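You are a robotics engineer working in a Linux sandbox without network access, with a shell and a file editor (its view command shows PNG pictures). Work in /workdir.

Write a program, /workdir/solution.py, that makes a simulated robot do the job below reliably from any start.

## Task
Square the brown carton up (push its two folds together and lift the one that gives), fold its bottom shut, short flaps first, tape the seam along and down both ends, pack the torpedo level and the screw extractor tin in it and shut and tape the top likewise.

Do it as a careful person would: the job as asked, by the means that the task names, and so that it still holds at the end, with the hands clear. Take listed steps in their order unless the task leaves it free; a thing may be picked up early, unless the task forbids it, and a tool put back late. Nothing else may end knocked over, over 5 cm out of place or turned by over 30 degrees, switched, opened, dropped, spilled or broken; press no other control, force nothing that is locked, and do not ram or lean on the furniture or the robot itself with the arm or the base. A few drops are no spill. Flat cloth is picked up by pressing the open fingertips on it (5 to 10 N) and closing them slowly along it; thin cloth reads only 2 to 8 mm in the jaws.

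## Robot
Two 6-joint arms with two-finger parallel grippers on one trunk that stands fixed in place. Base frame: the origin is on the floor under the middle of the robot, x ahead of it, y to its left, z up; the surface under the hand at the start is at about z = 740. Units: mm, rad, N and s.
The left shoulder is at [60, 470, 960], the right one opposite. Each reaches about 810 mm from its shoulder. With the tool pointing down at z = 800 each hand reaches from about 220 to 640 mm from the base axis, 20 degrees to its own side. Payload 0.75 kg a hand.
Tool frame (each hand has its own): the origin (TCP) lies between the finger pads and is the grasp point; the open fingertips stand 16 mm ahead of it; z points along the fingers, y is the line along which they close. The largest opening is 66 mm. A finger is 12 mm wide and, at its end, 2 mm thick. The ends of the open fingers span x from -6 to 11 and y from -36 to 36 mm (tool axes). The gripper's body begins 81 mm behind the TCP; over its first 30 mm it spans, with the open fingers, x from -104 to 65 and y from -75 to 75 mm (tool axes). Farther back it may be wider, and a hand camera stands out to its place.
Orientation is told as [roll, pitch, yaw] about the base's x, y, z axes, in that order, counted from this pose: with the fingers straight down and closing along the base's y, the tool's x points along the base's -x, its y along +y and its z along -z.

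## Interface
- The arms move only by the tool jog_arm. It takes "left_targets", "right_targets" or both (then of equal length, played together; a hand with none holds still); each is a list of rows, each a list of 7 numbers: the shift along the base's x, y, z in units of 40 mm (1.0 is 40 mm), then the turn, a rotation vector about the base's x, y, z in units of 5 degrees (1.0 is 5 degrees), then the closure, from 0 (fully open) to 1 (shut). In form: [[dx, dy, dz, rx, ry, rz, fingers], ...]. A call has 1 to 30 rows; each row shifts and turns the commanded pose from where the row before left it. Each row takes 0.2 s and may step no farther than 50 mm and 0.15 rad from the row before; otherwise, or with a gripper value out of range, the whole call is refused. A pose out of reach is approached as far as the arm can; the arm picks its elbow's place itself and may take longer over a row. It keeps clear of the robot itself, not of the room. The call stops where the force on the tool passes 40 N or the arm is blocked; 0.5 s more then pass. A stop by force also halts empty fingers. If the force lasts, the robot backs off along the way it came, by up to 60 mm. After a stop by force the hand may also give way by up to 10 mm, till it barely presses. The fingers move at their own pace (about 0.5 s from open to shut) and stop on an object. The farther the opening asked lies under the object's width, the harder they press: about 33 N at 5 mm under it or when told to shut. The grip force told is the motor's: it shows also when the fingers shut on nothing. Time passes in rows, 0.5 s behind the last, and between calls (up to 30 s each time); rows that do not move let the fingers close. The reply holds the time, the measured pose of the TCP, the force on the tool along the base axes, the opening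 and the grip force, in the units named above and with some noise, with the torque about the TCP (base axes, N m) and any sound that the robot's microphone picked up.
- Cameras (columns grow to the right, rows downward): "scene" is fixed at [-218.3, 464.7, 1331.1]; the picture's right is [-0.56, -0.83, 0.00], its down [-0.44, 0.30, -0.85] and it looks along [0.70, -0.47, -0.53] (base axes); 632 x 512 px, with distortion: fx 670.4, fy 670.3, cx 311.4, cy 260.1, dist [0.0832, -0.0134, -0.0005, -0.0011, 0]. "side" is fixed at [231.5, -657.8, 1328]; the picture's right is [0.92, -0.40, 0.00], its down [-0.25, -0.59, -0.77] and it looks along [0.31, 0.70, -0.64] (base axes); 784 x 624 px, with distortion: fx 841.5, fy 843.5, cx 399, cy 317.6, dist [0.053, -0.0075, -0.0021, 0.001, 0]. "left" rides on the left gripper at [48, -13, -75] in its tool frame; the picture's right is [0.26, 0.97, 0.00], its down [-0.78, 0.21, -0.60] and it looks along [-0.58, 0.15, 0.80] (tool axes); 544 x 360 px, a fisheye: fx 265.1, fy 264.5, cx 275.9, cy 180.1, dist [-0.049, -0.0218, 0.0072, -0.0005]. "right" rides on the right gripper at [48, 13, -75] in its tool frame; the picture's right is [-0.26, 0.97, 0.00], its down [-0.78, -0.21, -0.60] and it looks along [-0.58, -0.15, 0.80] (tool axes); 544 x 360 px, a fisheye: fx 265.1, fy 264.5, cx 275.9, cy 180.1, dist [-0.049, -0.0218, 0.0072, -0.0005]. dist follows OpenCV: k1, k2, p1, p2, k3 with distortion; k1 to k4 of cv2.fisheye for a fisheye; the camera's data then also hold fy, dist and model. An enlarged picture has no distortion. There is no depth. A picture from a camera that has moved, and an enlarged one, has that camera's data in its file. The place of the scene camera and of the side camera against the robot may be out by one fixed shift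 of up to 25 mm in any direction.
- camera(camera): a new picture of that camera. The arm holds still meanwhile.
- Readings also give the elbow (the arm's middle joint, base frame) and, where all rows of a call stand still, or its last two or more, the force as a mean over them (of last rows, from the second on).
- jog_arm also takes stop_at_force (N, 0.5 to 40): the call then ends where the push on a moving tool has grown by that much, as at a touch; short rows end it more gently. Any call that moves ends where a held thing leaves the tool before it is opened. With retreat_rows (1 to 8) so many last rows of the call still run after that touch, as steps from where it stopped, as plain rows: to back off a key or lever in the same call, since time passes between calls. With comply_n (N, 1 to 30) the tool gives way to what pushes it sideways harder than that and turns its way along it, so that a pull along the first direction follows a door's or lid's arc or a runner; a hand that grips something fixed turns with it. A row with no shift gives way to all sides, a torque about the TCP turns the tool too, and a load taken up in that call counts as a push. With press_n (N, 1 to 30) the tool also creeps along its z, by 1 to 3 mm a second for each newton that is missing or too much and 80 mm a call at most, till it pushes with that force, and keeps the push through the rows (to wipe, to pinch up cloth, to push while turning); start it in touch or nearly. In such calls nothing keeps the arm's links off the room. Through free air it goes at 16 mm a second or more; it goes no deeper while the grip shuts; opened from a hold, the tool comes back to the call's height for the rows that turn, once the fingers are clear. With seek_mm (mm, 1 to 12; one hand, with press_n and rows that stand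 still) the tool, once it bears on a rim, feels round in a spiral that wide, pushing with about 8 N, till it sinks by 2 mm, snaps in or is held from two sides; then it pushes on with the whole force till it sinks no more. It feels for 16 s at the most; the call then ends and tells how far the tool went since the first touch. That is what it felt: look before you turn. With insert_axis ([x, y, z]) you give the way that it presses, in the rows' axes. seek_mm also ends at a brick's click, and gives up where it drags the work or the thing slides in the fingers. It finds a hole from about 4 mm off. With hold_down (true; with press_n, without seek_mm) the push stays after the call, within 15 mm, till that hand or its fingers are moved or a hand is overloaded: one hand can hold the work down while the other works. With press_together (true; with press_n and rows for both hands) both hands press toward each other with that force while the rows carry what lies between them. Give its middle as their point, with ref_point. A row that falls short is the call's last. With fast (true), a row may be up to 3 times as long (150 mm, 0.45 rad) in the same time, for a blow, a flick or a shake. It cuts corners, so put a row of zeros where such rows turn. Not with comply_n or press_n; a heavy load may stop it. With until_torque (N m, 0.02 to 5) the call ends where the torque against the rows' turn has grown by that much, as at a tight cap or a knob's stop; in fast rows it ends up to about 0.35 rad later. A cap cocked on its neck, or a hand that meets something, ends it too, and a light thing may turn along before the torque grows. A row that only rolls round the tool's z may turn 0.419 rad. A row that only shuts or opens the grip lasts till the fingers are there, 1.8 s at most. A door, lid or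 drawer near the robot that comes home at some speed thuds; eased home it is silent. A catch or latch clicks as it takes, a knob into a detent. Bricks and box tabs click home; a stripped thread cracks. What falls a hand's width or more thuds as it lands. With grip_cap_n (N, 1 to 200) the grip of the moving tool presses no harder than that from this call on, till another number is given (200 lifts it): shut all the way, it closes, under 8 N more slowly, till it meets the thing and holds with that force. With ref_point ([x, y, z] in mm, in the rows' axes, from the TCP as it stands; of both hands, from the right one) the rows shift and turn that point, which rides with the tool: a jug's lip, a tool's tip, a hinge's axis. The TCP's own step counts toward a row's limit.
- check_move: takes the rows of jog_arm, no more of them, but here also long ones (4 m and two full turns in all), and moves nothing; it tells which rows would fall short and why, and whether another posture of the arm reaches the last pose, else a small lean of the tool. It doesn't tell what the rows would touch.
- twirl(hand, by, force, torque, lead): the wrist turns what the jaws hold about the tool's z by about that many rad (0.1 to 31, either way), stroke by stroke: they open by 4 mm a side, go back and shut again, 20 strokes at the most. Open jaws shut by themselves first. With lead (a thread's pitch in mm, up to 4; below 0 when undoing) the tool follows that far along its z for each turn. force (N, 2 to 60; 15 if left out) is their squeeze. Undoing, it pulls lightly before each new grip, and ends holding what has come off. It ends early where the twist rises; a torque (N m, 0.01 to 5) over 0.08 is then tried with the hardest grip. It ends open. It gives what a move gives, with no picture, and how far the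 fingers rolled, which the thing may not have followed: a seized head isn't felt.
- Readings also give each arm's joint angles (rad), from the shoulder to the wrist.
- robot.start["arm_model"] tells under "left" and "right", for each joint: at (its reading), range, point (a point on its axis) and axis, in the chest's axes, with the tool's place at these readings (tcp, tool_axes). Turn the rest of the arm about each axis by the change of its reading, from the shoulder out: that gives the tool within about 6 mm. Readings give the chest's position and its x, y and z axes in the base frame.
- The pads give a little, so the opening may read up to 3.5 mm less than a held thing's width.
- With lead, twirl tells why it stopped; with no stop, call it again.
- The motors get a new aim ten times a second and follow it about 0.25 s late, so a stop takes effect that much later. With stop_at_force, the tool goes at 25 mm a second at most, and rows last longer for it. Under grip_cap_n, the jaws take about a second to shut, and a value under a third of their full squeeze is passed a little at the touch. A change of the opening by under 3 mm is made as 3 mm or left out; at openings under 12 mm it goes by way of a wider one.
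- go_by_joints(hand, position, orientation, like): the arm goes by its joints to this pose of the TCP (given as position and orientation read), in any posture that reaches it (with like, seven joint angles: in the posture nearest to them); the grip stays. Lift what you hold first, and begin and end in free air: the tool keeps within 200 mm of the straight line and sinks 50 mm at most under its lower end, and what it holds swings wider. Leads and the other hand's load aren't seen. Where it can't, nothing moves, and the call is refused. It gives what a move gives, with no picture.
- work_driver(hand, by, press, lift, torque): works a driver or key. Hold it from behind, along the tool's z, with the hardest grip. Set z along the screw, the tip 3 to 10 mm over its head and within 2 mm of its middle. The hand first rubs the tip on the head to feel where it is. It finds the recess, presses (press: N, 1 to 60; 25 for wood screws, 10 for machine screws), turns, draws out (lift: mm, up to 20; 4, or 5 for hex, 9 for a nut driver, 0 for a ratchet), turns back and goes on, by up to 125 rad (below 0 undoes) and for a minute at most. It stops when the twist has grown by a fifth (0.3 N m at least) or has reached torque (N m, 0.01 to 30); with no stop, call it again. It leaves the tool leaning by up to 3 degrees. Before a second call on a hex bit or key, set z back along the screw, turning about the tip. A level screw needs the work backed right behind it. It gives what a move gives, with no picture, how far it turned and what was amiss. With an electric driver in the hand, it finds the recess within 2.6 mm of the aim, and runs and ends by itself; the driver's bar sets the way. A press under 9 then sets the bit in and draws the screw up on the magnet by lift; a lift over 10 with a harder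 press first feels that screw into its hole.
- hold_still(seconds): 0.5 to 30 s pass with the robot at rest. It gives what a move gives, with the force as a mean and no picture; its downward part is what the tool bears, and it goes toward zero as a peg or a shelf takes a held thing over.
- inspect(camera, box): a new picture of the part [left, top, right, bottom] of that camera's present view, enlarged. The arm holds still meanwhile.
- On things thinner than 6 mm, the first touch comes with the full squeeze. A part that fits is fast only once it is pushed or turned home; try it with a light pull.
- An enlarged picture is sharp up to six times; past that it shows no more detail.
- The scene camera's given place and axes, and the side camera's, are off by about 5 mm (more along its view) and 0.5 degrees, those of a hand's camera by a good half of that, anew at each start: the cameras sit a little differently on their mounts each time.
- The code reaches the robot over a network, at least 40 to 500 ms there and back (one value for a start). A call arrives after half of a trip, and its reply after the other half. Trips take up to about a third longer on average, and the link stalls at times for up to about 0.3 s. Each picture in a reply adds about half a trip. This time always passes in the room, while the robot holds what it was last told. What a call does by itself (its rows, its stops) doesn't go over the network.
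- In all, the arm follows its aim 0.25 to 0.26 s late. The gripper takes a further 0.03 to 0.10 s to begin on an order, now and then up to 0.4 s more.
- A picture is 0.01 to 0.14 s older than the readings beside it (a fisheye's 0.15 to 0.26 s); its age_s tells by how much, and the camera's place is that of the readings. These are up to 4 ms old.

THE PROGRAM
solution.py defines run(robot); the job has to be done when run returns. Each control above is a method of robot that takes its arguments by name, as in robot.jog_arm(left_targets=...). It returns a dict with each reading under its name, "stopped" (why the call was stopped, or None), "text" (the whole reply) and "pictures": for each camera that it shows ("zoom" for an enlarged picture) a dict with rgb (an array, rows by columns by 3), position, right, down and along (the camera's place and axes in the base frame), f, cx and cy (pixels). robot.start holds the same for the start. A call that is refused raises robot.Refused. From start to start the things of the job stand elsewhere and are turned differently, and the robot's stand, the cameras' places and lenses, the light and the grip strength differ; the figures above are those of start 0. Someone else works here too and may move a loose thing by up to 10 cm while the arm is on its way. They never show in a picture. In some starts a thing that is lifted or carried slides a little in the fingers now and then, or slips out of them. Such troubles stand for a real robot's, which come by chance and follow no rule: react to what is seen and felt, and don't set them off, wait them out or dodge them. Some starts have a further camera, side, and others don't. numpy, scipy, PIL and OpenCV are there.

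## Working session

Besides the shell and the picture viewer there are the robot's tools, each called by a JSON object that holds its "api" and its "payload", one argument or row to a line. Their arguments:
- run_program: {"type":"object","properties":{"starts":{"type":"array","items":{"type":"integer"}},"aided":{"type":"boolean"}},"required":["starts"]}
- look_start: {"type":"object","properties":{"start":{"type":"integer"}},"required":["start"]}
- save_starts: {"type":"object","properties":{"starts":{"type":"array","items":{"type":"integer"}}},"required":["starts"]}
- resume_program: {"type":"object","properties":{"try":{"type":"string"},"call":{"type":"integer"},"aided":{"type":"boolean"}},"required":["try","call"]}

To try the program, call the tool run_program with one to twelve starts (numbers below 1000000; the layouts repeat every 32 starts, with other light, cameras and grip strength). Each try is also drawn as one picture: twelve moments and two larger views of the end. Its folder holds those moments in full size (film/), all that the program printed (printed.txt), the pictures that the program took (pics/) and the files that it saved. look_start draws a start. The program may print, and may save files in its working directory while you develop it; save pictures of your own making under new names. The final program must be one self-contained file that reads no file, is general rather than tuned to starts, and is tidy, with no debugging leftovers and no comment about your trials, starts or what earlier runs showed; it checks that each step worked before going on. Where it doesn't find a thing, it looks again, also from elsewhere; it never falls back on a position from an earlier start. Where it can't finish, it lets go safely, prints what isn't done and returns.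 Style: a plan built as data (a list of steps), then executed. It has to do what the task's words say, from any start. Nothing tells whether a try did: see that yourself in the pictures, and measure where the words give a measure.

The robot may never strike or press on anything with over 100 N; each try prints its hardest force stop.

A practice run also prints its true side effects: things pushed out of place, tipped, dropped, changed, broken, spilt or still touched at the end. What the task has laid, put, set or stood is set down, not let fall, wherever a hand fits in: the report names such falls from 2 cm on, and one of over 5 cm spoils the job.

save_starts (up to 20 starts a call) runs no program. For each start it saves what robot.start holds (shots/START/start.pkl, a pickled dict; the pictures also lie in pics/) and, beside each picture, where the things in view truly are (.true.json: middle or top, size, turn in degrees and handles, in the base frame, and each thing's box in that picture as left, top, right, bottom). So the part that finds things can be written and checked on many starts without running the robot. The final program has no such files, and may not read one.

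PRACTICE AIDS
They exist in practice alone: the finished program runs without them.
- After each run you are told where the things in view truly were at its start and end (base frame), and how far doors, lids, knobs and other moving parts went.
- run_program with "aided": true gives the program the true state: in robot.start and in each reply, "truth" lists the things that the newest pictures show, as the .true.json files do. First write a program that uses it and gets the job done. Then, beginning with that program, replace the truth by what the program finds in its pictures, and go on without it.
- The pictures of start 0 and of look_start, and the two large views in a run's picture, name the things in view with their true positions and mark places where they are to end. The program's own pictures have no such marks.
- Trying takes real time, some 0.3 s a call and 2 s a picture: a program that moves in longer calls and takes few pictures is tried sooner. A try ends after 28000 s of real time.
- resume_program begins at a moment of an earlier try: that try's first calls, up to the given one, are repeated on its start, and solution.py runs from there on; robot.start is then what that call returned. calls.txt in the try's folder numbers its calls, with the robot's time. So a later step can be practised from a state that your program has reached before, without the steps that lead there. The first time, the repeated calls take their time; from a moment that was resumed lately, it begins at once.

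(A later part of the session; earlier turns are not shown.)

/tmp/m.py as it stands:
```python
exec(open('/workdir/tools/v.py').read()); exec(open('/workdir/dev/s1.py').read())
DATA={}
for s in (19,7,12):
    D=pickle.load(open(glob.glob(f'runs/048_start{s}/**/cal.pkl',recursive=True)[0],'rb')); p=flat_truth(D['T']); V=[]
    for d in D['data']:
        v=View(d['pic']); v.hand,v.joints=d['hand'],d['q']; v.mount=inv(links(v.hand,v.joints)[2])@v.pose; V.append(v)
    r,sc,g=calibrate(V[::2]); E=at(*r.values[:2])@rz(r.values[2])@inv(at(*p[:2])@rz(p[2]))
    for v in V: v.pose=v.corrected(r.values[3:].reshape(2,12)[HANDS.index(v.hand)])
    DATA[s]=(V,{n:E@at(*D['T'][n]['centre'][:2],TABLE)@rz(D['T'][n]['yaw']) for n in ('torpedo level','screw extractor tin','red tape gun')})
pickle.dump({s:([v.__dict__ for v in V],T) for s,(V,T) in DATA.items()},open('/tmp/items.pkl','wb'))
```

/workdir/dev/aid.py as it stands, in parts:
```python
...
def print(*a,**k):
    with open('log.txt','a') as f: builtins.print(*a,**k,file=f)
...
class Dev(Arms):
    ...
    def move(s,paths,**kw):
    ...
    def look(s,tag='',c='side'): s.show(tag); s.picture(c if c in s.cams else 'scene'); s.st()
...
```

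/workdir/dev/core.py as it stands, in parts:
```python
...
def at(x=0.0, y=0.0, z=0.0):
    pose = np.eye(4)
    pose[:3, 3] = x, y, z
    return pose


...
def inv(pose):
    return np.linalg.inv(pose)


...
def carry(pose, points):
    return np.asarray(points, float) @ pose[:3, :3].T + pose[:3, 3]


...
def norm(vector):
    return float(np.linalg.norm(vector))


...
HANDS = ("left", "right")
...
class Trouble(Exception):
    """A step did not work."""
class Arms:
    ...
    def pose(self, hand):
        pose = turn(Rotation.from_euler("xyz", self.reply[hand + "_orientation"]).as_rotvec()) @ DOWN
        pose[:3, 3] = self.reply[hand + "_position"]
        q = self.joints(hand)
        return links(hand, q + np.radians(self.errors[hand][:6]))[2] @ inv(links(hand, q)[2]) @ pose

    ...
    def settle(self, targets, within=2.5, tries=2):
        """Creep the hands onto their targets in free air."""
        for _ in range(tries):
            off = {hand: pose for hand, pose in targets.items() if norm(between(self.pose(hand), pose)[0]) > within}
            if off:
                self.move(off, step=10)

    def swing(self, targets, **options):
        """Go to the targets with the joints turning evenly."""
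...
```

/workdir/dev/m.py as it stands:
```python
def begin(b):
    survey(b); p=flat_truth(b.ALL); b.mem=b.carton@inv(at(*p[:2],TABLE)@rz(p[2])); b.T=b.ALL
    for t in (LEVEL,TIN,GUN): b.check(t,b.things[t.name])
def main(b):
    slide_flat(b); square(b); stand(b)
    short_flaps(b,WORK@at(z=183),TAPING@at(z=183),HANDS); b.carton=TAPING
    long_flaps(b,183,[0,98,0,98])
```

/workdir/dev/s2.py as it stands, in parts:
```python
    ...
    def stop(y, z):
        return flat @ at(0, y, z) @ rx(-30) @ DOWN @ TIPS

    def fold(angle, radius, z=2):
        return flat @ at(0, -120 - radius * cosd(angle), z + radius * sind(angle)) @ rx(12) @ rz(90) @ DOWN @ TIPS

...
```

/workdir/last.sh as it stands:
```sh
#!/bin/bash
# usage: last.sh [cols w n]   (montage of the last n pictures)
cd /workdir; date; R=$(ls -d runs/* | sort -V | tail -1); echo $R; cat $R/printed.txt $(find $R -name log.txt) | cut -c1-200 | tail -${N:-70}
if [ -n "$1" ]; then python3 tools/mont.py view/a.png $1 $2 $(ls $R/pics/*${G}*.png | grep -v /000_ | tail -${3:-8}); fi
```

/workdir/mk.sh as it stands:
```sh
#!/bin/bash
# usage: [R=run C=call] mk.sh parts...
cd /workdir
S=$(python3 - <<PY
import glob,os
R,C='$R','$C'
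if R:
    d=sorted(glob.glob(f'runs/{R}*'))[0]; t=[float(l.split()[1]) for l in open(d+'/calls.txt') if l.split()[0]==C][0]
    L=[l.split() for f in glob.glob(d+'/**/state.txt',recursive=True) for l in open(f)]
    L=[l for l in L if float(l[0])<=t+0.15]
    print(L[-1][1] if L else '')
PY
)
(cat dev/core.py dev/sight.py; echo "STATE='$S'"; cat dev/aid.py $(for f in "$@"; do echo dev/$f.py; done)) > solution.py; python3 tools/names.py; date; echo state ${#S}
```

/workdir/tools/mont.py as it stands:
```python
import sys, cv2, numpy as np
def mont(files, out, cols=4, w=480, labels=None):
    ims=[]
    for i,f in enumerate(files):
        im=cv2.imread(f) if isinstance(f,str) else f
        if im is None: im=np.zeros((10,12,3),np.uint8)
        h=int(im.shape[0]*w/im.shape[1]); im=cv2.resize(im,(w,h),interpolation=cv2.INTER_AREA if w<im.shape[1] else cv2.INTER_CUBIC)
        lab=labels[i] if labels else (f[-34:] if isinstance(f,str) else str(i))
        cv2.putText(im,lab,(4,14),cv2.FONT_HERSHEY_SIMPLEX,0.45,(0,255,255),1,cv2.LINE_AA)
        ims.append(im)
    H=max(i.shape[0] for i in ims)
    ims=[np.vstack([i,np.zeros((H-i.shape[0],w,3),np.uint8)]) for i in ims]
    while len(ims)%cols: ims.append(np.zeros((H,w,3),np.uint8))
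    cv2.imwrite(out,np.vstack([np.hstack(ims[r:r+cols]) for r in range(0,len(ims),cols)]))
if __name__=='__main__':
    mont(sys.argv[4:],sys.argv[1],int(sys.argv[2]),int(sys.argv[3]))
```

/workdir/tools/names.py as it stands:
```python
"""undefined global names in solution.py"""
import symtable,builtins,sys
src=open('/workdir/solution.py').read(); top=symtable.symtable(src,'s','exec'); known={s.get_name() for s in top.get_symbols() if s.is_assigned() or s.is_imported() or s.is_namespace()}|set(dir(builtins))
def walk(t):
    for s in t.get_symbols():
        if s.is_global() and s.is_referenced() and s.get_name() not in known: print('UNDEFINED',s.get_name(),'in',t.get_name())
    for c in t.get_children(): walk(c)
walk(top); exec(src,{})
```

{"api": "resume_program", "payload": {
  "try": "051_start19",
  "call": 46,
  "aided": true
}}

```text
start 19: the program ran to its end; ended at 123 s after 20 calls; force stops 1, the hardest at 40 N; side effects: pa carton is still touched; pa carton right is still touched; pa carton left is still touched; picture: runs/052_start19/film.png
truly, at the start (base frame, mm): brown carton middle [356.0, -142.0, 742.0], turned -91.0 degrees; torpedo level middle [343.0, 150.0, 759.0], turned -143.0 degrees; brown carton inside top [311.0, -141.0, 828.0], turned -91.0 degrees; screw extractor tin middle [520.0, 143.0, 755.0], turned -100.0 degrees; brown carton left wall middle [357.0, -106.0, 749.0], turned to 2.0 degrees (shut 90.0, open 0.0); brown carton left bottom flap middle [267.0, -105.0, 749.0], turned to 0.0 degrees (shut 90.0, open 0.0); brown carton front bottom flap middle [262.0, -140.0, 742.0], turned to 0.0 degrees (shut 90.0, open 0.0); brown carton left top flap middle [447.0, -108.0, 749.0], turned to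 0.0 degrees (shut 90.0, open 0.0); brown carton front top flap middle [450.0, -143.0, 742.0], turned to 0.0 degrees (shut 90.0, open 0.0); brown carton back wall middle [353.0, -311.0, 752.0], turned to 178.0 degrees (shut 90.0, open 0.0); brown carton back bottom flap middle [259.0, -310.0, 752.0], turned to 0.0 degrees (shut 90.0, open 0.0); brown carton back top flap middle [447.0, -313.0, 752.0], turned to 0.0 degrees (shut 90.0, open 0.0); brown carton right wall middle [352.0, -347.0, 745.0], turned to 2.0 degrees (shut 90.0, open 0.0); brown carton right bottom flap middle [263.0, -345.0, 745.0], turned to -0.0 degrees (shut 90.0, open 0.0); brown carton right top flap middle [442.0, -348.0, 745.0], turned to -0.0 degrees (shut 90.0, open 0.0)
truly, at the end (base frame, mm): brown carton middle [414.0, -10.0, 776.0], turned -87.0 degrees; torpedo level middle [338.0, 239.0, 759.0], turned 178.0 degrees; brown carton inside top [368.0, 13.0, 859.0], turned -87.0 degrees; screw extractor tin middle [532.0, 236.0, 755.0], turned -180.0 degrees; brown carton left wall middle [412.0, 25.0, 773.0], turned to 2.0 degrees (shut 90.0, open 0.0); brown carton right wall middle [423.0, -206.0, 839.0], turned to 2.0 degrees (shut 90.0, open 0.0); brown carton left top flap middle [502.0, 29.0, 773.0], turned to -0.0 degrees (shut 90.0, open 0.0); brown carton left bottom flap middle [322.0, 21.0, 773.0], turned to 0.0 degrees (shut 90.0, open 0.0); brown carton right top flap middle [512.0, -201.0, 839.0], turned to 0.2 degrees (shut 90.0, open 0.0); brown carton back wall middle [421.0, -170.0, 835.0], turned to 178.0 degrees (shut 90.0, open 0.0); brown carton right bottom flap middle [333.0, -210.0, 839.0], turned to -0.0 degrees (shut 90.0, open 0.0); brown carton front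 top flap middle [507.0, -6.0, 777.0], turned to 0.3 degrees (shut 90.0, open 0.0); brown carton front bottom flap middle [320.0, -15.0, 777.0], turned to 0.1 degrees (shut 90.0, open 0.0); brown carton back top flap middle [515.0, -166.0, 835.0], turned to 0.0 degrees (shut 90.0, open 0.0); brown carton back bottom flap middle [327.0, -174.0, 835.0], turned to 0.0 degrees (shut 90.0, open 0.0); red tape gun middle [518.0, -537.0, 769.0], turned -8.0 degrees
truly, parts that move: brown carton left wall turns from 90 (shut) to 0 (open) degrees: 2 at the start, 2 to 2 on the way, 2 at the end; brown carton left bottom flap turns from 90 (shut) to 0 (open) degrees: 0 at the start, 0 to 0 on the way, 0 at the end; brown carton front bottom flap turns from 90 (shut) to 0 (open) degrees: 0 at the start, 0 to 0.1 on the way, 0.1 at the end; brown carton left top flap turns from 90 (shut) to 0 (open) degrees: 0 at the start, 0 to 0 on the way, -0 at the end; brown carton front top flap turns from 90 (shut) to 0 (open) degrees: 0 at the start, 0 to 0.4 on the way, 0.3 at the end; brown carton back wall turns from 90 (shut) to 0 (open) degrees: 178 at the start, 178 to 178 on the way, 178 at the end; brown carton back bottom flap turns from 90 (shut) to 0 (open) degrees: 0 at the start, 0 to 0 on the way, 0 at the end; brown carton back top flap turns from 90 (shut) to 0 (open) degrees: 0 at the start, 0 to 0 on the way, 0 at the end
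```

```bash
cd /workdir; ./last.sh 3 500 6
```

```text
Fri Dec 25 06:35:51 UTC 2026
runs/052_start19
  check flat (362 -140 -1) share 0.98 n 92 true (361 -139) -1
   carton (356 -142 742) yaw -91.0 tilt 0 wall 2.0 bottom LRFB 0 0 0 0 top LRFB 0 0 0 0
press t=96/7 | r (358 -236 771) e (-2 -1 1) (0 0 0) F (-12 -8 20) w 65.8 
slid t=98/9 | r (373 -207 772) e (3 -3 2) (0 0 0) F (-11 -14 18) w 66.1 
slid t=99/11 | r (384 -178 772) e (4 -3 2) (0 0 0) F (-9 -14 17) w 66.1 
slid t=101/13 | r (395 -148 772) e (5 -3 2) (0 0 0) F (-11 -16 19) w 66.1 
slid t=102/15 | r (405 -119 772) e (5 -4 2) (0 -1 0) F (-12 -16 19) w 66.1 
  check flat (408 -22 0) share 0.98 n 94 true (406 -22) 1
   carton (401 -24 742) yaw -90.0 tilt 0 wall 2.0 bottom LRFB 0 0 0 0 top LRFB 0 0 0 0
pushed t=116/30 | l (410 110 756) e (3 4 5) (0 -1 0) F (-11 16 11) w 0.0 | r (412 -317 760) e (4 -13 3) (0 -1 1) F (-14 -20 15) w 66.1 
   carton (402 -21 742) yaw -90.0 tilt 0 wall 2.0 bottom LRFB 0 0 0 0 top LRFB 0 0 0 0
40 t=120/36 | l (414 114 756) e (7 8 5) (0 -1 1) F (-9 21 16) w 0.0 | r (419 -299 854) e (11 -32 -5) (-3 -1 0) F (-2 -31 -2) w 66.1 
   carton (408 -14 769) yaw -89.0 tilt 13 wall 2.0 bottom LRFB 0 0 0 0 top LRFB 0 0 0 0
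   TEXT ['stopped in row 7 (right hand): the force on the tool passed its limit at 40 N (the readings are from after the stop); the commanded pose is now the measured one']
```

View /workdir/view/a.png

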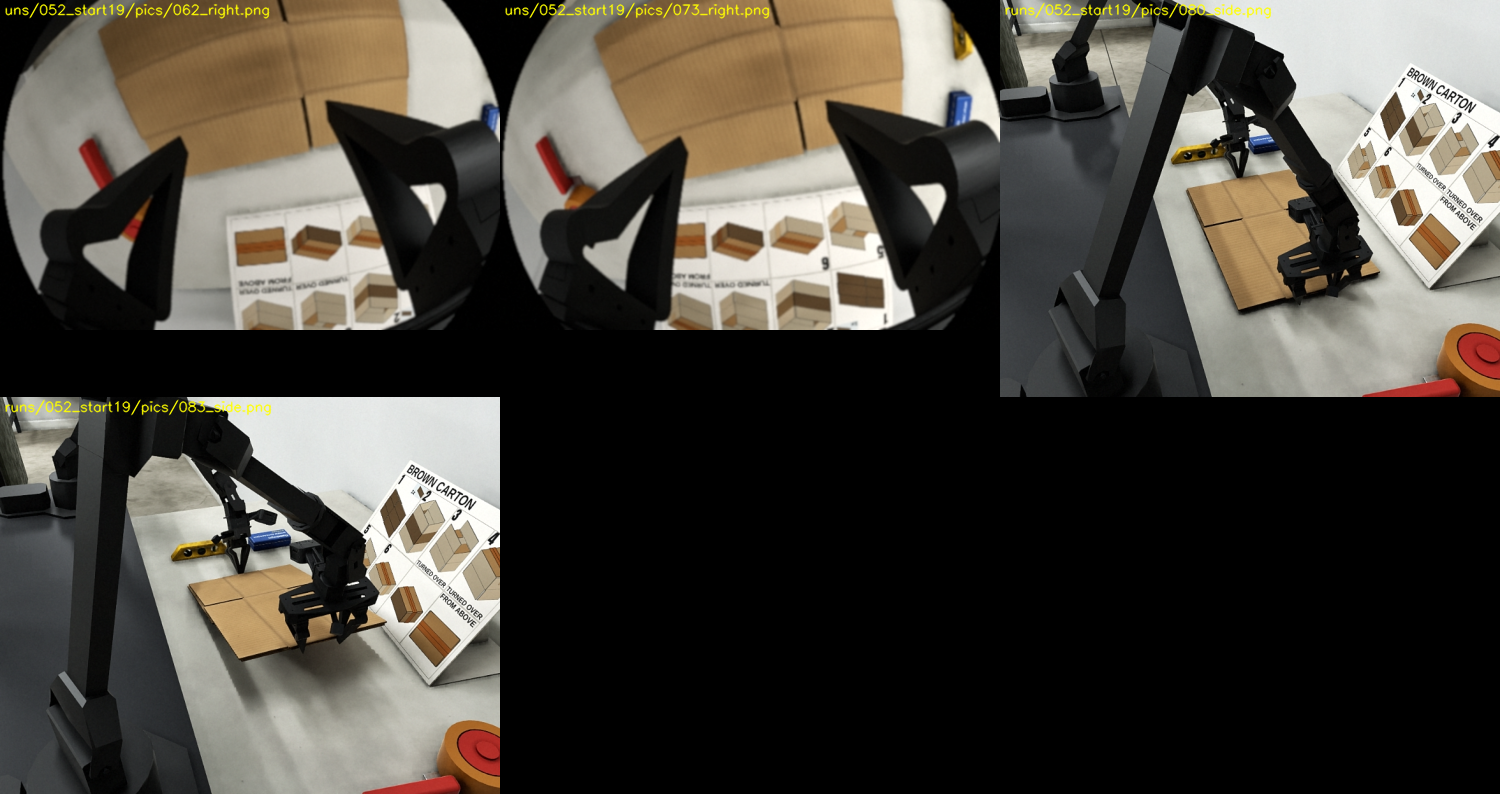

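```bash
cd /workdir; cat dev/x1.py; grep -h -A12 "pushed" runs/04[0-3]_start19/log.txt runs/04[0-3]_start19/printed.txt 2>/dev/null | head -40; grep -l "pushed" runs/*/log.txt runs/*/printed.txt
```

```text
def fetch(b,P,Q,zg=27):
    h='left'
    best=min((0,180),key=lambda a:abs(wrap(heading(P)+a+20)))
    G=rz(best)@at(z=zg)@DOWN
    b.swing({h:at(z=110)@P@G},grip=0); b.settle({h:at(z=110)@P@G})
    b.move({h:P@G},step=15); b.show('at',h); b.fingers(h,1); b.show('shut',h)
    b.move({h:at(z=90)@P@G},step=15); b.move({h:at(z=90)@Q@G}); b.move({h:at(z=2)@Q@G},step=15); b.show('set',h)
    b.fingers(h,0); b.move({h:at(z=160)@Q@G})
def clamp(h,M,gap):
    s=SIDE[h]
    return M@at(y=s*(123.5+gap))@rx(-s*90)@DOWN@TIPS
def tip(b,C0,C1,a0,a1,lift):
    def both(L,**kw): return b.move({h:[clamp(h,*l) for l in L] for h in HANDS},**kw)
    M0=C0@ry(0); M1=C1@ry(90)
    def cl(h,M,gap): return clamp(h,M,gap)
    b.swing({h:clamp(h,at(z=130)@M0,50) for h in HANDS},grip=0)
def grasp(h,M,gap):
    s=SIDE[h]
    return M@at(y=s*(123.5+gap))@rx(-s*90)@DOWN@TIPS
def turn90(b,M0,M1,lift):
    def both(L,**kw): return b.move({h:[grasp(h,*l) for l in L] for h in HANDS},**kw)
    b.swing({h:grasp(h,at(z=130)@M0,50) for h in HANDS},grip=0)
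    both([(M0,25)]); b.settle({h:grasp(h,M0,25) for h in HANDS}); b.look('beside')
    both([(M0,-12)],step=8,touch=HANDS); b.look('squeeze')
    U0=at(z=lift-M0[2,3])@M0; U1=at(z=lift-M1[2,3])@M1
    both([(U0,-12)],step=15,touch=HANDS); b.look('up')
    both([(blend(U0,U1,t),-12) for t in np.linspace(0,1,16)[1:]],touch=HANDS); b.look('turned')
    both([(M1,-12)],step=10,touch=HANDS); b.look('down')
    both([(M1,30)],step=10); both([(at(z=130)@M1,80)]); b.look('clear')
def run(robot):
    b=Dev(robot); b.picture('side'); C=b.lying(); P=b.thing('torpedo level')
    b.move({'right':at(0,-80,80)@b.aim['right']})
    fetch(b,P,at(300,370,TABLE)@rz(heading(P)))
    turn90(b,C@at(0,0,110),at(400+22,-20,872)@ry(90),945)
runs/052_start19/log.txt
```

```bash
cd /workdir; ls runs | sort -V | tr '\n' ' '; echo; grep -ln "def fold\|def square" runs/*/solution.py | tr '\n' ' '; grep -n -B2 -A22 "def square" $(grep -l "def square" runs/0[0-4]*/solution.py | sort -V | head -1) | head -60
```

```text
003_start28 004_start1 005_start11 006_start25 007_start25 008_start25 009_start25 010_start11 011_start11 012_start11 013_start11 014_start19 015_start19 016_start19 017_start19 018_start19 019_start19 020_start19 021_start19 022_start25 023_start19 024_start19 024_start51 025_start19 026_start19 027_start19 028_start19 029_start19 030_start19 031_start19 032_start19 033_start19 034_start19 035_start19 036_start19 037_start19 038_start19 039_start19 040_start19 041_start19 042_start19 043_start19 044_start19 045_start19 046_start19 047_start19 048_start7 048_start12 048_start19 049_start19 049_start24 050_start19 050_start24 051_start19 051_start24 052_start19 
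runs/049_start19/solution.py runs/049_start24/solution.py runs/050_start19/solution.py runs/050_start24/solution.py runs/051_start19/solution.py runs/051_start24/solution.py runs/052_start19/solution.py 804-
805-
806:def square(b):
807-    flat = b.carton
808-
809-    def stop(y, z):
810-        return flat @ at(0, y, z) @ rx(-30) @ DOWN @ TIPS
811-
812-    def fold(angle, radius, z=2):
813-        return flat @ at(0, -120 - radius * cosd(angle), z + radius * sind(angle)) @ rx(12) @ rz(90) @ DOWN @ TIPS
814-
815-    b.swing({"left": stop(135, 60), "right": fold(0, 190, 60)}, grip={"left": 1, "right": 0})
816-    b.settle({"left": stop(135, 60), "right": fold(0, 190, 60)})
817-    b.move({"left": stop(135, -3), "right": fold(0, 190)}, step=12, touch=HANDS)
818-    b.move({"left": stop(121, -3), "right": fold(0, 158)}, step=5, touch=HANDS); b.look('pushed')
819-    b.move({"right": [fold(angle, 158) for angle in range(0, 41, 5)]}, step=10, touch=HANDS); b.look('40')
820-    b.move({"right": [fold(angle, 158) for angle in range(45, 71, 5)]}, step=10, touch=HANDS); b.look('70')
821-    b.move({"right": [fold(angle, 158) for angle in range(75, 91, 5)]}, step=10, touch=HANDS); b.look('90')
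822-    b.move({"left": [stop(140, 15), stop(230, 130), stop(280, 230)]}, step=15)
823-    b.move({"right": [fold(angle, 158) for angle in range(95, 126, 5)]}, step=10, touch=HANDS); b.look('125')
824-    b.move({"right": [fold(angle, 162) for angle in range(120, 79, -10)] + [fold(65, 200), fold(65, 280)]}, step=12); b.look('off')
825-def begin(b):
826-    survey(b); p=flat_truth(b.ALL); b.mem=b.carton@inv(at(*p[:2],TABLE)@rz(p[2])); b.T=b.ALL
827-    for t in (LEVEL,TIN,GUN): b.check(t,b.things[t.name])
828-def main(b):
```

```bash
cd /workdir; for r in 003 004 005 006 007 008 009 010 011 012 013 014 015 016; do d=$(ls -d runs/${r}_* | head -1); echo "== $d $(grep -o 'wall [0-9.]*' $d/printed.txt $d/log.txt 2>/dev/null | cut -d' ' -f2 | tr '\n' ' ' | cut -c1-120)"; done; d=runs/014_start19; sed -n '/^def run/,$p' $d/solution.py | tail -40; cat $d/printed.txt $d/log.txt 2>/dev/null| cut -c1-200 | head -30
```

```text
== runs/003_start28 
== runs/004_start1 
== runs/005_start11 
== runs/006_start25 
== runs/007_start25 
== runs/008_start25 
== runs/009_start25 
== runs/010_start11 
== runs/011_start11 
== runs/012_start11 76.3 20.2 20.2 20.2 20.2 20.2 20.2 20.2 20.2 20.2 20.2 
== runs/013_start11 16.9 16.9 47.2 50.9 54.0 51.6 44.3 23.7 17.6 
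== runs/014_start19 2.0 38.2 71.4 15.6 15.6 45.1 50.0 50.1 35.7 35.7 
== runs/015_start19 2.0 2.0 2.0 2.0 2.0 2.0 2.0 
== runs/016_start19 2.0 37.7 82.1 96.8 96.4 96.9 123.4 
def run(robot):
    b=Bot(robot)
    O,F=V(356,-142,740),Rz(-1)
    W=lambda x,y,z:O+F@V(x,y,z)
    RL=F@Rx(-40)@Rz(-90)@DOWN; RR=F@Rx(12)@Rz(90)@DOWN
    tl=lambda p:(p-16*RL[:,2],RL,0)
    tr=lambda p:(p-16*RR[:,2],RR,0)
    b.go(left=[tl(W(0,135,120))],right=[tr(W(0,-310,120))])
    b.go(left=[tl(W(0,135,2))],right=[tr(W(0,-310,2))],step=15); b.show()
    b.go(left=[tl(W(0,125,2))],right=[tr(W(0,-272,2))],step=5); b.show(); b.cam('side'); b.st()
    O=O+F@V(0,14,0)
    def arc(a,r=162): t=np.radians(a); return W(0,-120-r*np.cos(t),2+r*np.sin(t))
    b.go(right=[tr(arc(a)) for a in range(0,41,5)],step=10); b.show(); b.cam('side'); b.st()
    b.go(right=[tr(arc(a)) for a in range(45,71,5)],step=10); b.show(); b.cam('side'); b.st()
    b.go(right=[tr(arc(a,r)) for a,r in ((60,170),(40,175),(20,185),(15,200))],step=15); b.show(); b.cam('side'); b.st()
    O,F=cframe(b)
    def fork(a): return F@Rx(a)@DOWN
    def low(p,a=45): R=fork(a); return (p-16*R[:,2]+33*R[:,1],R,0)
    def arc(t,r=123): t=np.radians(t); return W(0,-120-r*np.cos(t)-3.5*np.sin(t),3.5+r*np.sin(t)-3.5*np.cos(t))
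    def over(t,press):
        R=fork(90-t/2); C=arc(t,174)
        return (C+R[:,2]*(33/np.tan(np.radians(t/2))-16)-V(0,0,press),R,0)
    b.go(right=[tr(W(0,-310,150)),low(W(0,-300,150)),low(W(0,-290,35))]); b.show(); b.cam('side'); b.st()
    b.go(right=[low(arc(t,130)+V(0,0,8)) for t in range(20,61,5)],step=10); b.show(60); b.cam('side'); b.st()
    b.go(right=[low(arc(t,130)+V(0,0,8)) for t in range(65,86,5)],step=10); b.show(85); b.cam('side'); b.st()
    b.go(right=[over(86,12)],step=5); b.show('press'); b.cam('side'); b.st()
    b.to('left',b.p['left']+V(0,40,15),step=8); b.cam('side'); b.st()
    b.to('left',b.p['left']+V(-50,250,250)); b.cam('side'); b.st()
 t=6/5 | l (354 6 761) e (-5 3 6) (0 1 -1) F (-6 11 13) w 66.1 | r (350 -456 765) e (-1 -1 8) (1 1 0) F (4 0 5) w 66.1 
 t=8/9 | l (358 1 761) e (-1 7 6) (0 2 0) F (-11 17 15) w 66.1 | r (350 -422 763) e (-1 -5 6) (1 1 0) F (4 -5 3) w 66.1 
   carton [356.0, -130.0, 742.0] yaw -91.0 tilt 0 wall 2.0 bottom LRFB 0 0 0 0 top LRFB 0 0 0 0
 t=12/18 | l (358 0 761) e (0 7 7) (0 2 0) F (-9 20 16) w 66.1 | r (349 -391 862) e (-3 -15 0) (-1 2 -1) F (-3 -16 0) w 66.1 
   carton [356.0, -131.0, 742.0] yaw -92.0 tilt 0 wall 38.2 bottom LRFB 0 0 0 0 top LRFB 0 0 0 0
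 t=16/25 | l (360 1 761) e (2 8 7) (0 1 0) F (-6 14 14) w 66.1 | r (354 -315 918) e (1 -8 8) (0 1 -1) F (-5 -10 10) w 65.8 
   carton [356.0, -133.0, 742.0] yaw -92.0 tilt 0 wall 71.4 bottom LRFB 0 0 0 0 top LRFB 0 0 0 0
 t=20/31 | l (360 0 761) e (2 6 7) (0 1 0) F (-4 12 11) w 66.1 | r (350 -445 817) e (0 -1 8) (1 1 0) F (3 0 6) w 66.1 
   carton [357.0, -133.0, 742.0] yaw -91.0 tilt 0 wall 15.6 bottom LRFB 0 0 0 0 top LRFB 0 0 0 0
 t=25/38 | l (360 -1 761) e (2 6 7) (0 1 0) F (-3 10 10) w 66.1 | r (352 -415 818) e (0 -4 8) (1 0 0) F (3 -3 4) w 66.1 
   carton [357.0, -133.0, 742.0] yaw -91.0 tilt 0 wall 15.6 bottom LRFB 0 0 0 0 top LRFB 0 ? 0 0
60 t=30/47 | l (360 -2 761) e (2 5 7) (0 1 0) F (-2 9 11) w 66.1 | r (346 -314 893) e (-8 -5 -4) (0 2 0) F (-1 -3 -9) w 66.1 
   carton [357.0, -134.0, 755.0] yaw -91.0 tilt 6 wall 45.1 bottom LRFB 0 0 0 0 top LRFB 0 0 0 0
85 t=33/55 | l (366 3 760) e (8 10 6) (0 2 1) F (-2 16 17) w 65.5 | r (360 -281 915) e (5 -26 -1) (-1 -1 -2) F (-7 -36 8) w 66.4 
   carton [366.0, -128.0, 766.0] yaw -90.0 tilt 12 wall 50.0 bottom LRFB 0 0 0 0 top LRFB 0 0 0 0
   TEXT ['stopped in row 4 (right hand): the force on the tool passed its limit at 45 N (the readings are from after the stop); the commanded pose is now the measured one']
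STOPPED stopped in row 4 (right hand): the force on the tool passed its limit at 45 N (the readings are from after the stop); the commanded pose is now the measured one
press t=35/59 | l (368 5 761) e (10 11 6) (0 2 1) F (0 4 3) w 65.5 | r (364 -281 915) e (0 0 0) (0 0 0) F (-1 -5 0) w 66.1 
   carton [369.0, -127.0, 766.0] yaw -89.0 tilt 12 wall 50.1 bottom LRFB 0 0 0 0 top LRFB 0 0 0 0
   carton [369.0, -108.0, 771.0] yaw -89.0 tilt 14 wall 35.7 bottom LRFB 0 0 0 0 top LRFB 0 0 0 0
   carton [369.0, -108.0, 771.0] yaw -89.0 tilt 14 wall 35.7 bottom LRFB 0 0 0 0 top LRFB 0 0 0 0
```

```bash
cd /workdir; for r in 015 016; do d=runs/${r}_start19; echo == $r; sed -n '/^def run/,$p' $d/solution.py | tail -40 | head -22; cat $d/printed.txt $d/log.txt 2>/dev/null| cut -c1-200 | head -14; done; cat runs/016_start19/calls.txt | head -30 | tr '\n' ';'
```

```text
== 015
def run(robot):
    b=Bot(robot)
    O,F=V(356,-142,740),Rz(-1)
    W=lambda x,y,z:O+F@V(x,y,z)
    RL=F@Rx(-47)@DOWN; RR=F@Rx(12)@Rz(90)@DOWN
    tl=lambda p:(p-16*RL[:,2],RL,1)
    tr=lambda p:(p-16*RR[:,2],RR,0)
    b.go(left=[tl(W(0,135,120))],right=[tr(W(0,-310,120))])
    b.go(left=[tl(W(0,135,-3))],right=[tr(W(0,-310,2))],step=15); b.show()
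    b.go(left=[tl(W(0,128,-3))],right=[tr(W(0,-272,2))],step=5); b.show(); b.cam('side'); b.st()
    O=O+F@V(0,12,0)
    def arc(a,r=162): t=np.radians(a); return W(0,-120-r*np.cos(t),2+r*np.sin(t))
    b.go(right=[tr(arc(a)) for a in range(0,41,5)],step=10); b.show(); b.cam('side'); b.st()
    b.go(right=[tr(arc(a)) for a in range(45,81,5)],step=10); b.show(); b.cam('side'); b.st()
    b.go(right=[tr(arc(a,158)) for a in range(85,96,5)],step=10); b.show(); b.cam('side'); b.st()
    b.to('left',b.p['left']+V(0,40,15),step=8); b.cam('side'); b.st()
    b.to('left',b.p['left']+V(-50,250,250)); b.cam('side'); b.st()
    for amax in (120,):
        b.go(right=[tr(arc(a,158)) for a in range(100,amax+1,5)],step=10); b.show(amax,'right'); b.cam('side'); b.st()
 t=6/7 | l (355 9 756) e (-4 4 8) (-1 0 0) F (-9 14 17) w 0.0 | r (351 -456 766) e (1 0 9) (1 1 0) F (4 0 5) w 66.1 
 t=8/11 | l (358 4 756) e (0 6 8) (-1 0 1) F (-9 15 15) w 0.0 | r (351 -420 764) e (0 -3 7) (1 1 0) F (5 -2 3) w 66.1 
   carton [356.0, -127.0, 742.0] yaw -91.0 tilt 0 wall 2.0 bottom LRFB 0 0 0 0 top LRFB 0 0 0 0
 t=13/19 | l (360 2 756) e (1 5 8) (-1 0 1) F (-6 11 11) w 0.0 | r (344 -381 858) e (-7 -3 -4) (0 3 0) F (-1 0 -9) w 66.1 
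   carton [355.0, -128.0, 742.0] yaw -91.0 tilt 0 wall 2.0 bottom LRFB 0 0 0 0 top LRFB 0 0 0 0
 t=17/26 | l (360 2 756) e (1 5 8) (-1 0 1) F (-4 10 12) w 0.0 | r (350 -284 920) e (-4 -3 3) (0 2 0) F (-9 -5 -4) w 66.1 
   carton [355.0, -128.0, 742.0] yaw -91.0 tilt 0 wall 2.0 bottom LRFB 0 0 0 0 top LRFB 0 0 0 0
 t=19/31 | l (360 2 756) e (1 4 8) (-1 0 1) F (-5 9 12) w 0.0 | r (349 -244 918) e (-5 -4 2) (0 2 0) F (-10 -7 0) w 66.1 
   carton [355.0, -129.0, 742.0] yaw -91.0 tilt 0 wall 2.0 bottom LRFB 0 0 0 0 top LRFB 0 0 0 0
   carton [355.0, -129.0, 742.0] yaw -91.0 tilt 0 wall 2.0 bottom LRFB 0 0 0 0 top LRFB 0 0 0 0
   carton [355.0, -129.0, 742.0] yaw -91.0 tilt 0 wall 2.0 bottom LRFB 0 0 0 0 top LRFB 0 0 0 0
120 t=27/44 | r (351 -180 897) e (-5 -5 3) (0 2 0) F (-9 -8 0) w 66.1 
   carton [355.0, -129.0, 742.0] yaw -91.0 tilt 0 wall 2.0 bottom LRFB 0 0 0 0 top LRFB 0 0 0 0
== 016
def run(robot):
    b=Bot(robot)
    O,F=V(356,-142,740),Rz(-1)
    W=lambda x,y,z:O+F@V(x,y,z)
    RL=F@Rx(-47)@DOWN; RR=F@Rx(12)@Rz(90)@DOWN
    tl=lambda p:(p-16*RL[:,2],RL,1)
    tr=lambda p:(p-16*RR[:,2],RR,0)
    b.go(left=[tl(W(0,132,120))],right=[tr(W(0,-310,120))])
    b.go(left=[tl(W(0,132,-3))],right=[tr(W(0,-310,2))],step=15); b.show()
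    b.go(left=[tl(W(0,122,-3))],right=[tr(W(0,-280,2))],step=5); b.show()
    for i in range(8):
        lag=(b.p['right']-b.pos('right'))@F[:,1]
        if lag>12: break
        b.to('right',b.p['right']+F[:,1]*max(3,13-lag),step=4); b.show()
    b.cam('side'); b.st()
    yC=(b.pos('right')+16*RR[:,2]-O)@F[:,1]; print('yC',yC)
    O=O+F@V(0,yC+290,0)
    def arc(a,r=158): t=np.radians(a); return W(0,-120-r*np.cos(t),2+r*np.sin(t))
    b.go(right=[tr(arc(a)) for a in range(0,41,5)],step=10); b.show(); b.cam('side'); b.st()
    b.go(right=[tr(arc(a)) for a in range(45,81,5)],step=10); b.show(); b.cam('side'); b.st()
    b.go(right=[tr(arc(a,158)) for a in range(85,96,5)],step=10); b.show(); b.cam('side'); b.st()
    b.to('left',b.p['left']+V(0,15,15),step=8); b.cam('side'); b.st()
 t=6/6 | l (355 5 756) e (-4 3 8) (-1 0 0) F (-9 14 16) w 0.0 | r (351 -456 766) e (1 0 9) (1 1 0) F (4 0 5) w 66.1 
 t=8/8 | l (360 -3 756) e (1 6 8) (-1 0 1) F (-8 14 14) w 0.0 | r (351 -427 764) e (0 -1 7) (1 1 0) F (5 -1 3) w 66.1 
 t=9/10 | l (364 0 756) e (6 8 8) (-1 0 1) F (-6 17 13) w 0.0 | r (352 -423 764) e (1 -9 6) (0 1 0) F (0 -14 4) w 66.1 
 t=10/12 | l (364 0 756) e (6 8 8) (-1 0 1) F (-5 17 15) w 0.0 | r (353 -423 764) e (2 -13 6) (0 1 0) F (0 -21 7) w 66.1 
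   carton [356.0, -131.0, 742.0] yaw -91.0 tilt 0 wall 2.0 bottom LRFB 0 0 0 0 top LRFB 0 0 0 0
yC -277.5794972543705
 t=14/20 | l (365 0 756) e (7 8 8) (-1 -1 1) F (-6 18 15) w 0.0 | r (352 -391 861) e (0 -17 1) (-1 2 -1) F (-4 -21 6) w 66.1 
   carton [355.0, -131.0, 742.0] yaw -92.0 tilt 0 wall 37.7 bottom LRFB 0 0 0 0 top LRFB 0 0 0 0
 t=18/29 | l (365 0 756) e (7 8 8) (-1 -1 1) F (-5 18 14) w 0.0 | r (356 -285 925) e (2 -5 12) (1 0 -1) F (-7 -8 8) w 65.8 
   carton [356.0, -131.0, 743.0] yaw -92.0 tilt 1 wall 82.1 bottom LRFB 0 0 0 0 top LRFB 0 0 0 0
 t=20/34 | l (365 0 756) e (7 8 8) (-1 -1 1) F (-4 16 14) w 0.0 | r (356 -243 926) e (1 -4 11) (1 1 0) F (-7 -9 9) w 66.1 
   carton [355.0, -132.0, 743.0] yaw -92.0 tilt 1 wall 96.8 bottom LRFB 0 0 0 0 top LRFB 0 0 0 0
   carton [355.0, -132.0, 742.0] yaw -92.0 tilt 0 wall 96.4 bottom LRFB 0 0 0 0 top LRFB 0 0 0 0
   carton [355.0, -132.0, 742.0] yaw -92.0 tilt 0 wall 96.9 bottom LRFB 0 0 0 0 top LRFB 0 0 0 0
1 3.5 s jog_arm;2 5.9 s jog_arm;3 7.8 s jog_arm;4 9.0 s jog_arm;5 9.9 s jog_arm;6 10.1 s camera;7 14.2 s jog_arm;8 14.4 s camera;9 18.3 s jog_arm;10 18.5 s camera;11 20.5 s jog_arm;12 20.6 s camera;13 22.0 s jog_arm;14 22.2 s camera;15 23.9 s jog_arm;16 26.2 s jog_arm;17 26.3 s camera;18 29.1 s jog_arm;19 29.3 s camera;
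```

```bash
cd /workdir; python3 - <<'E'
p='/workdir/dev/s2.py'; s=open(p).read()
a=s.index("    b.swing({\"left\": stop(135, 60)")
s=s[:a]+'''    def tips(hand):
        return carry(inv(flat) @ b.pose(hand), [0, 0, 16])

    b.swing({"left": stop(135, 60), "right": fold(0, 195, 60)}, grip={"left": 1, "right": 0})
    b.settle({"left": stop(135, 60), "right": fold(0, 195, 60)})
    for height in (8.0, 5.5, 10.0):
        b.move({"left": stop(135, -3), "right": fold(0, 195, -3)}, step=12, touch=HANDS)
        z = tips("right")[2] + height
        print('table', tips('left'), tips('right'))
        for _ in range(3):
            b.move({"right": at(z=z - tips("right")[2]) @ b.pose("right")}, step=3)
            print(tips('right'))
            if abs(z - tips("right")[2]) < 0.8:
                break
        b.move({"left": stop(121, -3), "right": fold(0, 158, z)}, step=5, touch=HANDS); b.look('pushed'); print(tips('left'), tips('right'))
        b.move({"right": [fold(angle, 158, z) for angle in range(0, 36, 5)]}, step=10, touch=HANDS); b.look('35'); print(norm(tips("right") - tips("left")))
        if norm(tips("right") - tips("left")) < 404:
            break
        b.move({"right": [fold(angle, 164, z) for angle in range(30, -1, -5)] + [fold(0, 195, z)]}, step=10)
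    else:
        raise Trouble("the carton does not open")
    b.move({"right": [fold(angle, 158) for angle in range(40, 71, 5)]}, step=10, touch=HANDS); b.look('70')
    b.move({"right": [fold(angle, 158) for angle in range(75, 91, 5)]}, step=10, touch=HANDS); b.look('90')
    b.move({"left": [stop(140, 15), stop(230, 130), stop(280, 230)]}, step=15)
    b.move({"right": [fold(angle, 158) for angle in range(95, 126, 5)]}, step=10, touch=HANDS); b.look('125')
    b.move({"right": [fold(angle, 162) for angle in range(120, 79, -10)] + [fold(65, 200), fold(65, 280)]}, step=12); b.look('off')
'''
open(p,'w').write(s)
E
cat runs/052_start19/calls.txt | tail -22 | tr '\n' ';'; sed -i 's/    slide_flat(b); square(b); stand(b)/    square(b); stand(b)/' dev/m.py
```

```text
45 82.8 s camera;46 90.2 s jog_arm;47 91.3 s jog_arm;48 91.4 s camera;49 94.4 s jog_arm;50 96.1 s jog_arm;51 97.6 s jog_arm;52 99.1 s jog_arm;53 100.6 s jog_arm;54 102.1 s jog_arm;55 103.5 s jog_arm;56 105.4 s jog_arm;57 105.6 s camera;58 110.5 s jog_arm;59 111.3 s jog_arm;60 112.2 s jog_arm;61 113.9 s jog_arm;62 116.0 s jog_arm;63 116.2 s camera;64 120.3 s jog_arm;65 120.5 s camera;66 122.6 s jog_arm;
```

```bash
cd /workdir; R=052 C=57 ./mk.sh s1 s2 s3 m
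```

```text
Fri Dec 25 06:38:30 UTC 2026
state 2684
```

{"api": "resume_program", "payload": {
  "try": "052_start19",
  "call": 57,
  "aided": true
}}

```text
start 19: the program ran to its end; ended at 223 s after 68 calls; force stops 0; side effects: none; picture: runs/053_start19/film.png
truly, at the start (base frame, mm): brown carton middle [356.0, -142.0, 742.0], turned -91.0 degrees; torpedo level middle [343.0, 150.0, 759.0], turned -143.0 degrees; brown carton inside top [311.0, -141.0, 828.0], turned -91.0 degrees; screw extractor tin middle [520.0, 143.0, 755.0], turned -100.0 degrees; brown carton left wall middle [357.0, -106.0, 749.0], turned to 2.0 degrees (shut 90.0, open 0.0); brown carton left bottom flap middle [267.0, -105.0, 749.0], turned to 0.0 degrees (shut 90.0, open 0.0); brown carton front bottom flap middle [262.0, -140.0, 742.0], turned to 0.0 degrees (shut 90.0, open 0.0); brown carton left top flap middle [447.0, -108.0, 749.0], turned to 0.0 degrees (shut 90.0, open 0.0); brown carton front top flap middle [450.0, -143.0, 742.0], turned to 0.0 degrees (shut 90.0, open 0.0); brown carton back wall middle [353.0, -311.0, 752.0], turned to 178.0 degrees (shut 90.0, open 0.0); brown carton back bottom flap middle [259.0, -310.0, 752.0], turned to 0.0 degrees (shut 90.0, open 0.0); brown carton back top flap middle [447.0, -313.0, 752.0], turned to 0.0 degrees (shut 90.0, open 0.0); brown carton right wall middle [352.0, -347.0, 745.0], turned to 2.0 degrees (shut 90.0, open 0.0); brown carton right bottom flap middle [263.0, -345.0, 745.0], turned to -0.0 degrees (shut 90.0, open 0.0); brown carton right top flap middle [442.0, -348.0, 745.0], turned to -0.0 degrees (shut 90.0, open 0.0)
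truly, at the end (base frame, mm): brown carton middle [403.0, -25.0, 742.0], turned -91.0 degrees; torpedo level middle [338.0, 239.0, 759.0], turned 178.0 degrees; brown carton inside top [359.0, -24.0, 828.0], turned -91.0 degrees; screw extractor tin middle [532.0, 236.0, 755.0], turned -180.0 degrees; brown carton front bottom flap middle [309.0, -24.0, 742.0], turned to 0.1 degrees (shut 90.0, open 0.0); brown carton left bottom flap middle [314.0, 11.0, 749.0], turned to 0.0 degrees (shut 90.0, open 0.0); brown carton back bottom flap middle [307.0, -194.0, 752.0], turned to 0.0 degrees (shut 90.0, open 0.0); brown carton left wall middle [404.0, 10.0, 749.0], turned to 2.0 degrees (shut 90.0, open 0.0); brown carton back wall middle [401.0, -195.0, 752.0], turned to 178.0 degrees (shut 90.0, open 0.0); brown carton right bottom flap middle [311.0, -229.0, 745.0], turned to -0.0 degrees (shut 90.0, open 0.0); brown carton right wall middle [401.0, -230.0, 745.0], turned to 2.0 degrees (shut 90.0, open 0.0); brown carton front top flap middle [497.0, -26.0, 742.0], turned to 0.1 degrees (shut 90.0, open 0.0); brown carton left top flap middle [493.0, 9.0, 749.0], turned to 0.0 degrees (shut 90.0, open 0.0); brown carton back top flap middle [495.0, -196.0, 752.0], turned to 0.0 degrees (shut 90.0, open 0.0); brown carton right top flap middle [491.0, -231.0, 745.0], turned to -0.0 degrees (shut 90.0, open 0.0); leaflet middle [717.0, -166.0, 873.0], turned -95.0 degrees
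truly, parts that move: brown carton left wall turns from 90 (shut) to 0 (open) degrees: 2 at the start, 2 to 2 on the way, 2 at the end; brown carton left bottom flap turns from 90 (shut) to 0 (open) degrees: 0 at the start, 0 to 0 on the way, 0 at the end; brown carton front bottom flap turns from 90 (shut) to 0 (open) degrees: 0 at the start, 0 to 0.1 on the way, 0.1 at the end; brown carton left top flap turns from 90 (shut) to 0 (open) degrees: 0 at the start, 0 to 0 on the way, 0 at the end; brown carton front top flap turns from 90 (shut) to 0 (open) degrees: 0 at the start, 0 to 0.1 on the way, 0.1 at the end; brown carton back wall turns from 90 (shut) to 0 (open) degrees: 178 at the start, 178 to 178 on the way, 178 at the end; brown carton back bottom flap turns from 90 (shut) to 0 (open) degrees: 0 at the start, 0 to 0 on the way, 0 at the end; brown carton back top flap turns from 90 (shut) to 0 (open) degrees: 0 at the start, 0 to 0 on the way, 0 at the end
```

```bash
cd /workdir; ./last.sh 4 400 12
```

```text
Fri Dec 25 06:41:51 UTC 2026
runs/053_start19
table [ -0.01 134.37   2.08] [   0.21 -315.85    3.99]
[  -1.   -317.06    8.83]
[  -1.25 -316.85   11.15]
[  -1.28 -316.93   12.75]
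pushed t=120/13 | l (410 110 756) e (3 3 5) (0 -1 0) F (-11 14 10) w 0.0 | r (412 -306 771) e (4 -2 3) (0 -1 0) F (-11 -6 5) w 66.1 
   carton (403 -22 743) yaw -91.0 tilt 1 wall 2.0 bottom LRFB 0 0 0 0 top LRFB 0 0 0 0
[  3.38 123.94   2.01] [   3.89 -279.76   15.49]
35 t=124/18 | l (410 108 756) e (3 1 5) (0 -1 0) F (-7 8 7) w 0.0 | r (412 -275 858) e (4 0 0) (0 -1 1) F (-2 -2 -8) w 66.1 
   carton (403 -24 743) yaw -91.0 tilt 1 wall 2.0 bottom LRFB 0 0 0 0 top LRFB 0 0 0 0
384.2416476598606
70 t=127/24 | l (411 107 756) e (3 0 5) (0 -1 0) F (-6 7 6) w 0.0 | r (413 -199 907) e (5 1 1) (0 -1 0) F (-10 -8 -2) w 66.1 
   carton (403 -24 743) yaw -91.0 tilt 1 wall 2.0 bottom LRFB 0 0 0 0 top LRFB 0 0 0 0
90 t=130/27 | l (411 106 756) e (3 0 5) (0 -1 0) F (-4 5 7) w 0.0 | r (413 -145 915) e (5 1 0) (0 -1 0) F (-11 -11 -2) w 66.1 
   carton (403 -25 743) yaw -91.0 tilt 1 wall 2.0 bottom LRFB 0 0 0 0 top LRFB 0 0 0 0
125 t=138/36 | l (413 262 990) e (6 -4 6) (-1 -1 0) F (1 0 -6) w 0.0 | r (412 -55 885) e (5 0 -2) (-1 -1 0) F (-12 -14 -2) w 66.1 
   carton (403 -25 742) yaw -91.0 tilt 0 wall 2.0 bottom LRFB 0 0 0 0 top LRFB 0 0 0 0
off t=145/42 | l (414 262 992) e (7 -3 8) (-1 -1 0) F (2 -1 -4) w 0.0 | r (416 -263 1010) e (8 1 -1) (0 -1 0) F (-1 0 -7) w 66.1 
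   carton (403 -25 742) yaw -91.0 tilt 0 wall 2.0 bottom LRFB 0 0 0 0 top LRFB 0 0 0 0
  check lying (412 -26 1 6) share 0.20 n 48 true (408 -23) -1
   carton (403 -25 742) yaw -91.0 tilt 0 wall 2.0 bottom LRFB 0 0 0 0 top LRFB 0 0 0 0
squeeze t=155/54 | l (372 93 863) e (-9 -9 2) (0 -1 -2) F (-7 5 6) w 65.8 | r (377 -164 862) e (-7 9 1) (1 -1 1) F (-8 -4 6) w 66.1 
   carton (403 -25 742) yaw -91.0 tilt 0 wall 2.0 bottom LRFB 0 0 0 0 top LRFB 0 0 0 0
turned t=161/59 | l (423 105 955) e (-10 -13 0) (1 -1 -1) F (-11 4 4) w 65.8 | r (424 -145 956) e (-9 12 1) (-1 -1 1) F (-11 -4 4) w 66.1 
   carton (403 -25 742) yaw -91.0 tilt 0 wall 2.0 bottom LRFB 0 0 0 0 top LRFB 0 0 0 0
down t=163/63 | l (423 105 907) e (-10 -12 1) (1 0 -1) F (-10 3 5) w 65.8 | r (424 -145 905) e (-9 12 -1) (-1 -1 1) F (-10 -4 6) w 66.1 
   carton (403 -25 742) yaw -91.0 tilt 0 wall 2.0 bottom LRFB 0 0 0 0 top LRFB 0 0 0 0
rolled t=168/68 | l (392 112 936) e (-8 -11 0) (0 0 -1) F (-9 3 5) w 65.8 | r (395 -152 934) e (-5 11 -2) (0 0 1) F (-10 -1 6) w 66.1 
   carton (403 -25 742) yaw -91.0 tilt 0 wall 2.0 bottom LRFB 0 0 0 0 top LRFB 0 0 0 0
70 t=172/72 | l (391 61 936) e (-9 -15 4) (-2 0 -2) F (-11 11 -1) w 65.8 | r (394 -100 936) e (-6 15 4) (2 0 3) F (-12 -9 -2) w 66.1 
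   carton (403 -25 742) yaw -91.0 tilt 0 wall 2.0 bottom LRFB 0 0 0 0 top LRFB 0 0 0 0
deep t=175/76 | l (397 86 888) e (-3 6 -3) (1 1 0) F (3 -2 5) w 65.8 | r (396 -125 888) e (-4 -5 -3) (-1 0 0) F (3 1 6) w 66.1 
   carton (403 -25 742) yaw -91.0 tilt 0 wall 2.0 bottom LRFB 0 0 0 0 top LRFB 0 0 0 0
pinch t=177/80 | l (398 97 898) e (-2 3 -3) (0 1 0) F (-10 11 -2) w 25.8 | r (398 -137 898) e (-2 -4 -3) (0 0 0) F (-12 -11 -1) w 26.3 
   carton (403 -25 742) yaw -91.0 tilt 0 wall 2.0 bottom LRFB 0 0 0 0 top LRFB 0 0 0 0
yawed t=190/93 | l (321 -65 937) e (18 3 5) (1 -3 1) F (2 -6 5) w 65.8 | r (453 -146 935) e (-14 17 4) (2 3 2) F (3 3 5) w 66.1 
   carton (403 -25 742) yaw -91.0 tilt 0 wall 2.0 bottom LRFB 0 0 0 0 top LRFB 0 0 0 0
   WARN {'left beyond': 12}
out t=193/98 | l (290 -57 1004) e (-1 4 0) (-1 -1 0) F (1 -4 -4) w 65.8 | r (481 -167 998) e (2 2 -6) (0 0 0) F (-3 -3 -8) w 66.1 
   carton (403 -25 742) yaw -91.0 tilt 0 wall 2.0 bottom LRFB 0 0 0 0 top LRFB 0 0 0 0
  check standing (381 -118 62 3 -7 97 7 99 0 0 0 0) share 0.09 n 21 true (408 -108) -1
   carton (403 -25 742) yaw -91.0 tilt 0 wall 2.0 bottom LRFB 0 0 0 0 top LRFB 0 0 ? 0
backstop t=206/115 | l (339 -29 928) e (-2 3 -3) (0 0 0) F (-4 13 0) w 65.8 | r (310 -217 1063) e (-2 -1 -1) (0 0 0) F (-1 0 3) w 0.0 
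   carton (403 -25 742) yaw -91.0 tilt 0 wall 2.0 bottom LRFB 0 0 0 0 top LRFB 0 0 0 0
near flat t=213/123 | l (339 -31 929) e (-2 1 -2) (0 0 0) F (-2 8 1) w 65.8 | r (360 -163 920) e (-5 -4 -23) (-2 2 0) F (3 1 5) w 0.0 
   carton (403 -25 742) yaw -91.0 tilt 0 wall 2.0 bottom LRFB 0 0 0 0 top LRFB 0 0 0 0
far flat t=219/132 | l (311 -75 902) e (-6 10 -41) (4 2 0) F (0 -3 4) w 65.8 | r (360 -163 918) e (-6 -5 -25) (-2 2 0) F (1 0 3) w 0.0 
   carton (403 -25 742) yaw -91.0 tilt 0 wall 2.0 bottom LRFB 0 0 0 0 top LRFB 0 0 0 0
off t=223/137 | l (311 -74 900) e (-6 11 -43) (4 2 0) F (0 0 2) w 65.8 | r (476 -215 1047) e (0 2 -6) (0 0 -1) F (-24 -7 -8) w 66.1 
   carton (403 -25 742) yaw -91.0 tilt 0 wall 2.0 bottom LRFB 0 0 0 0 top LRFB 0 0 0 0
```

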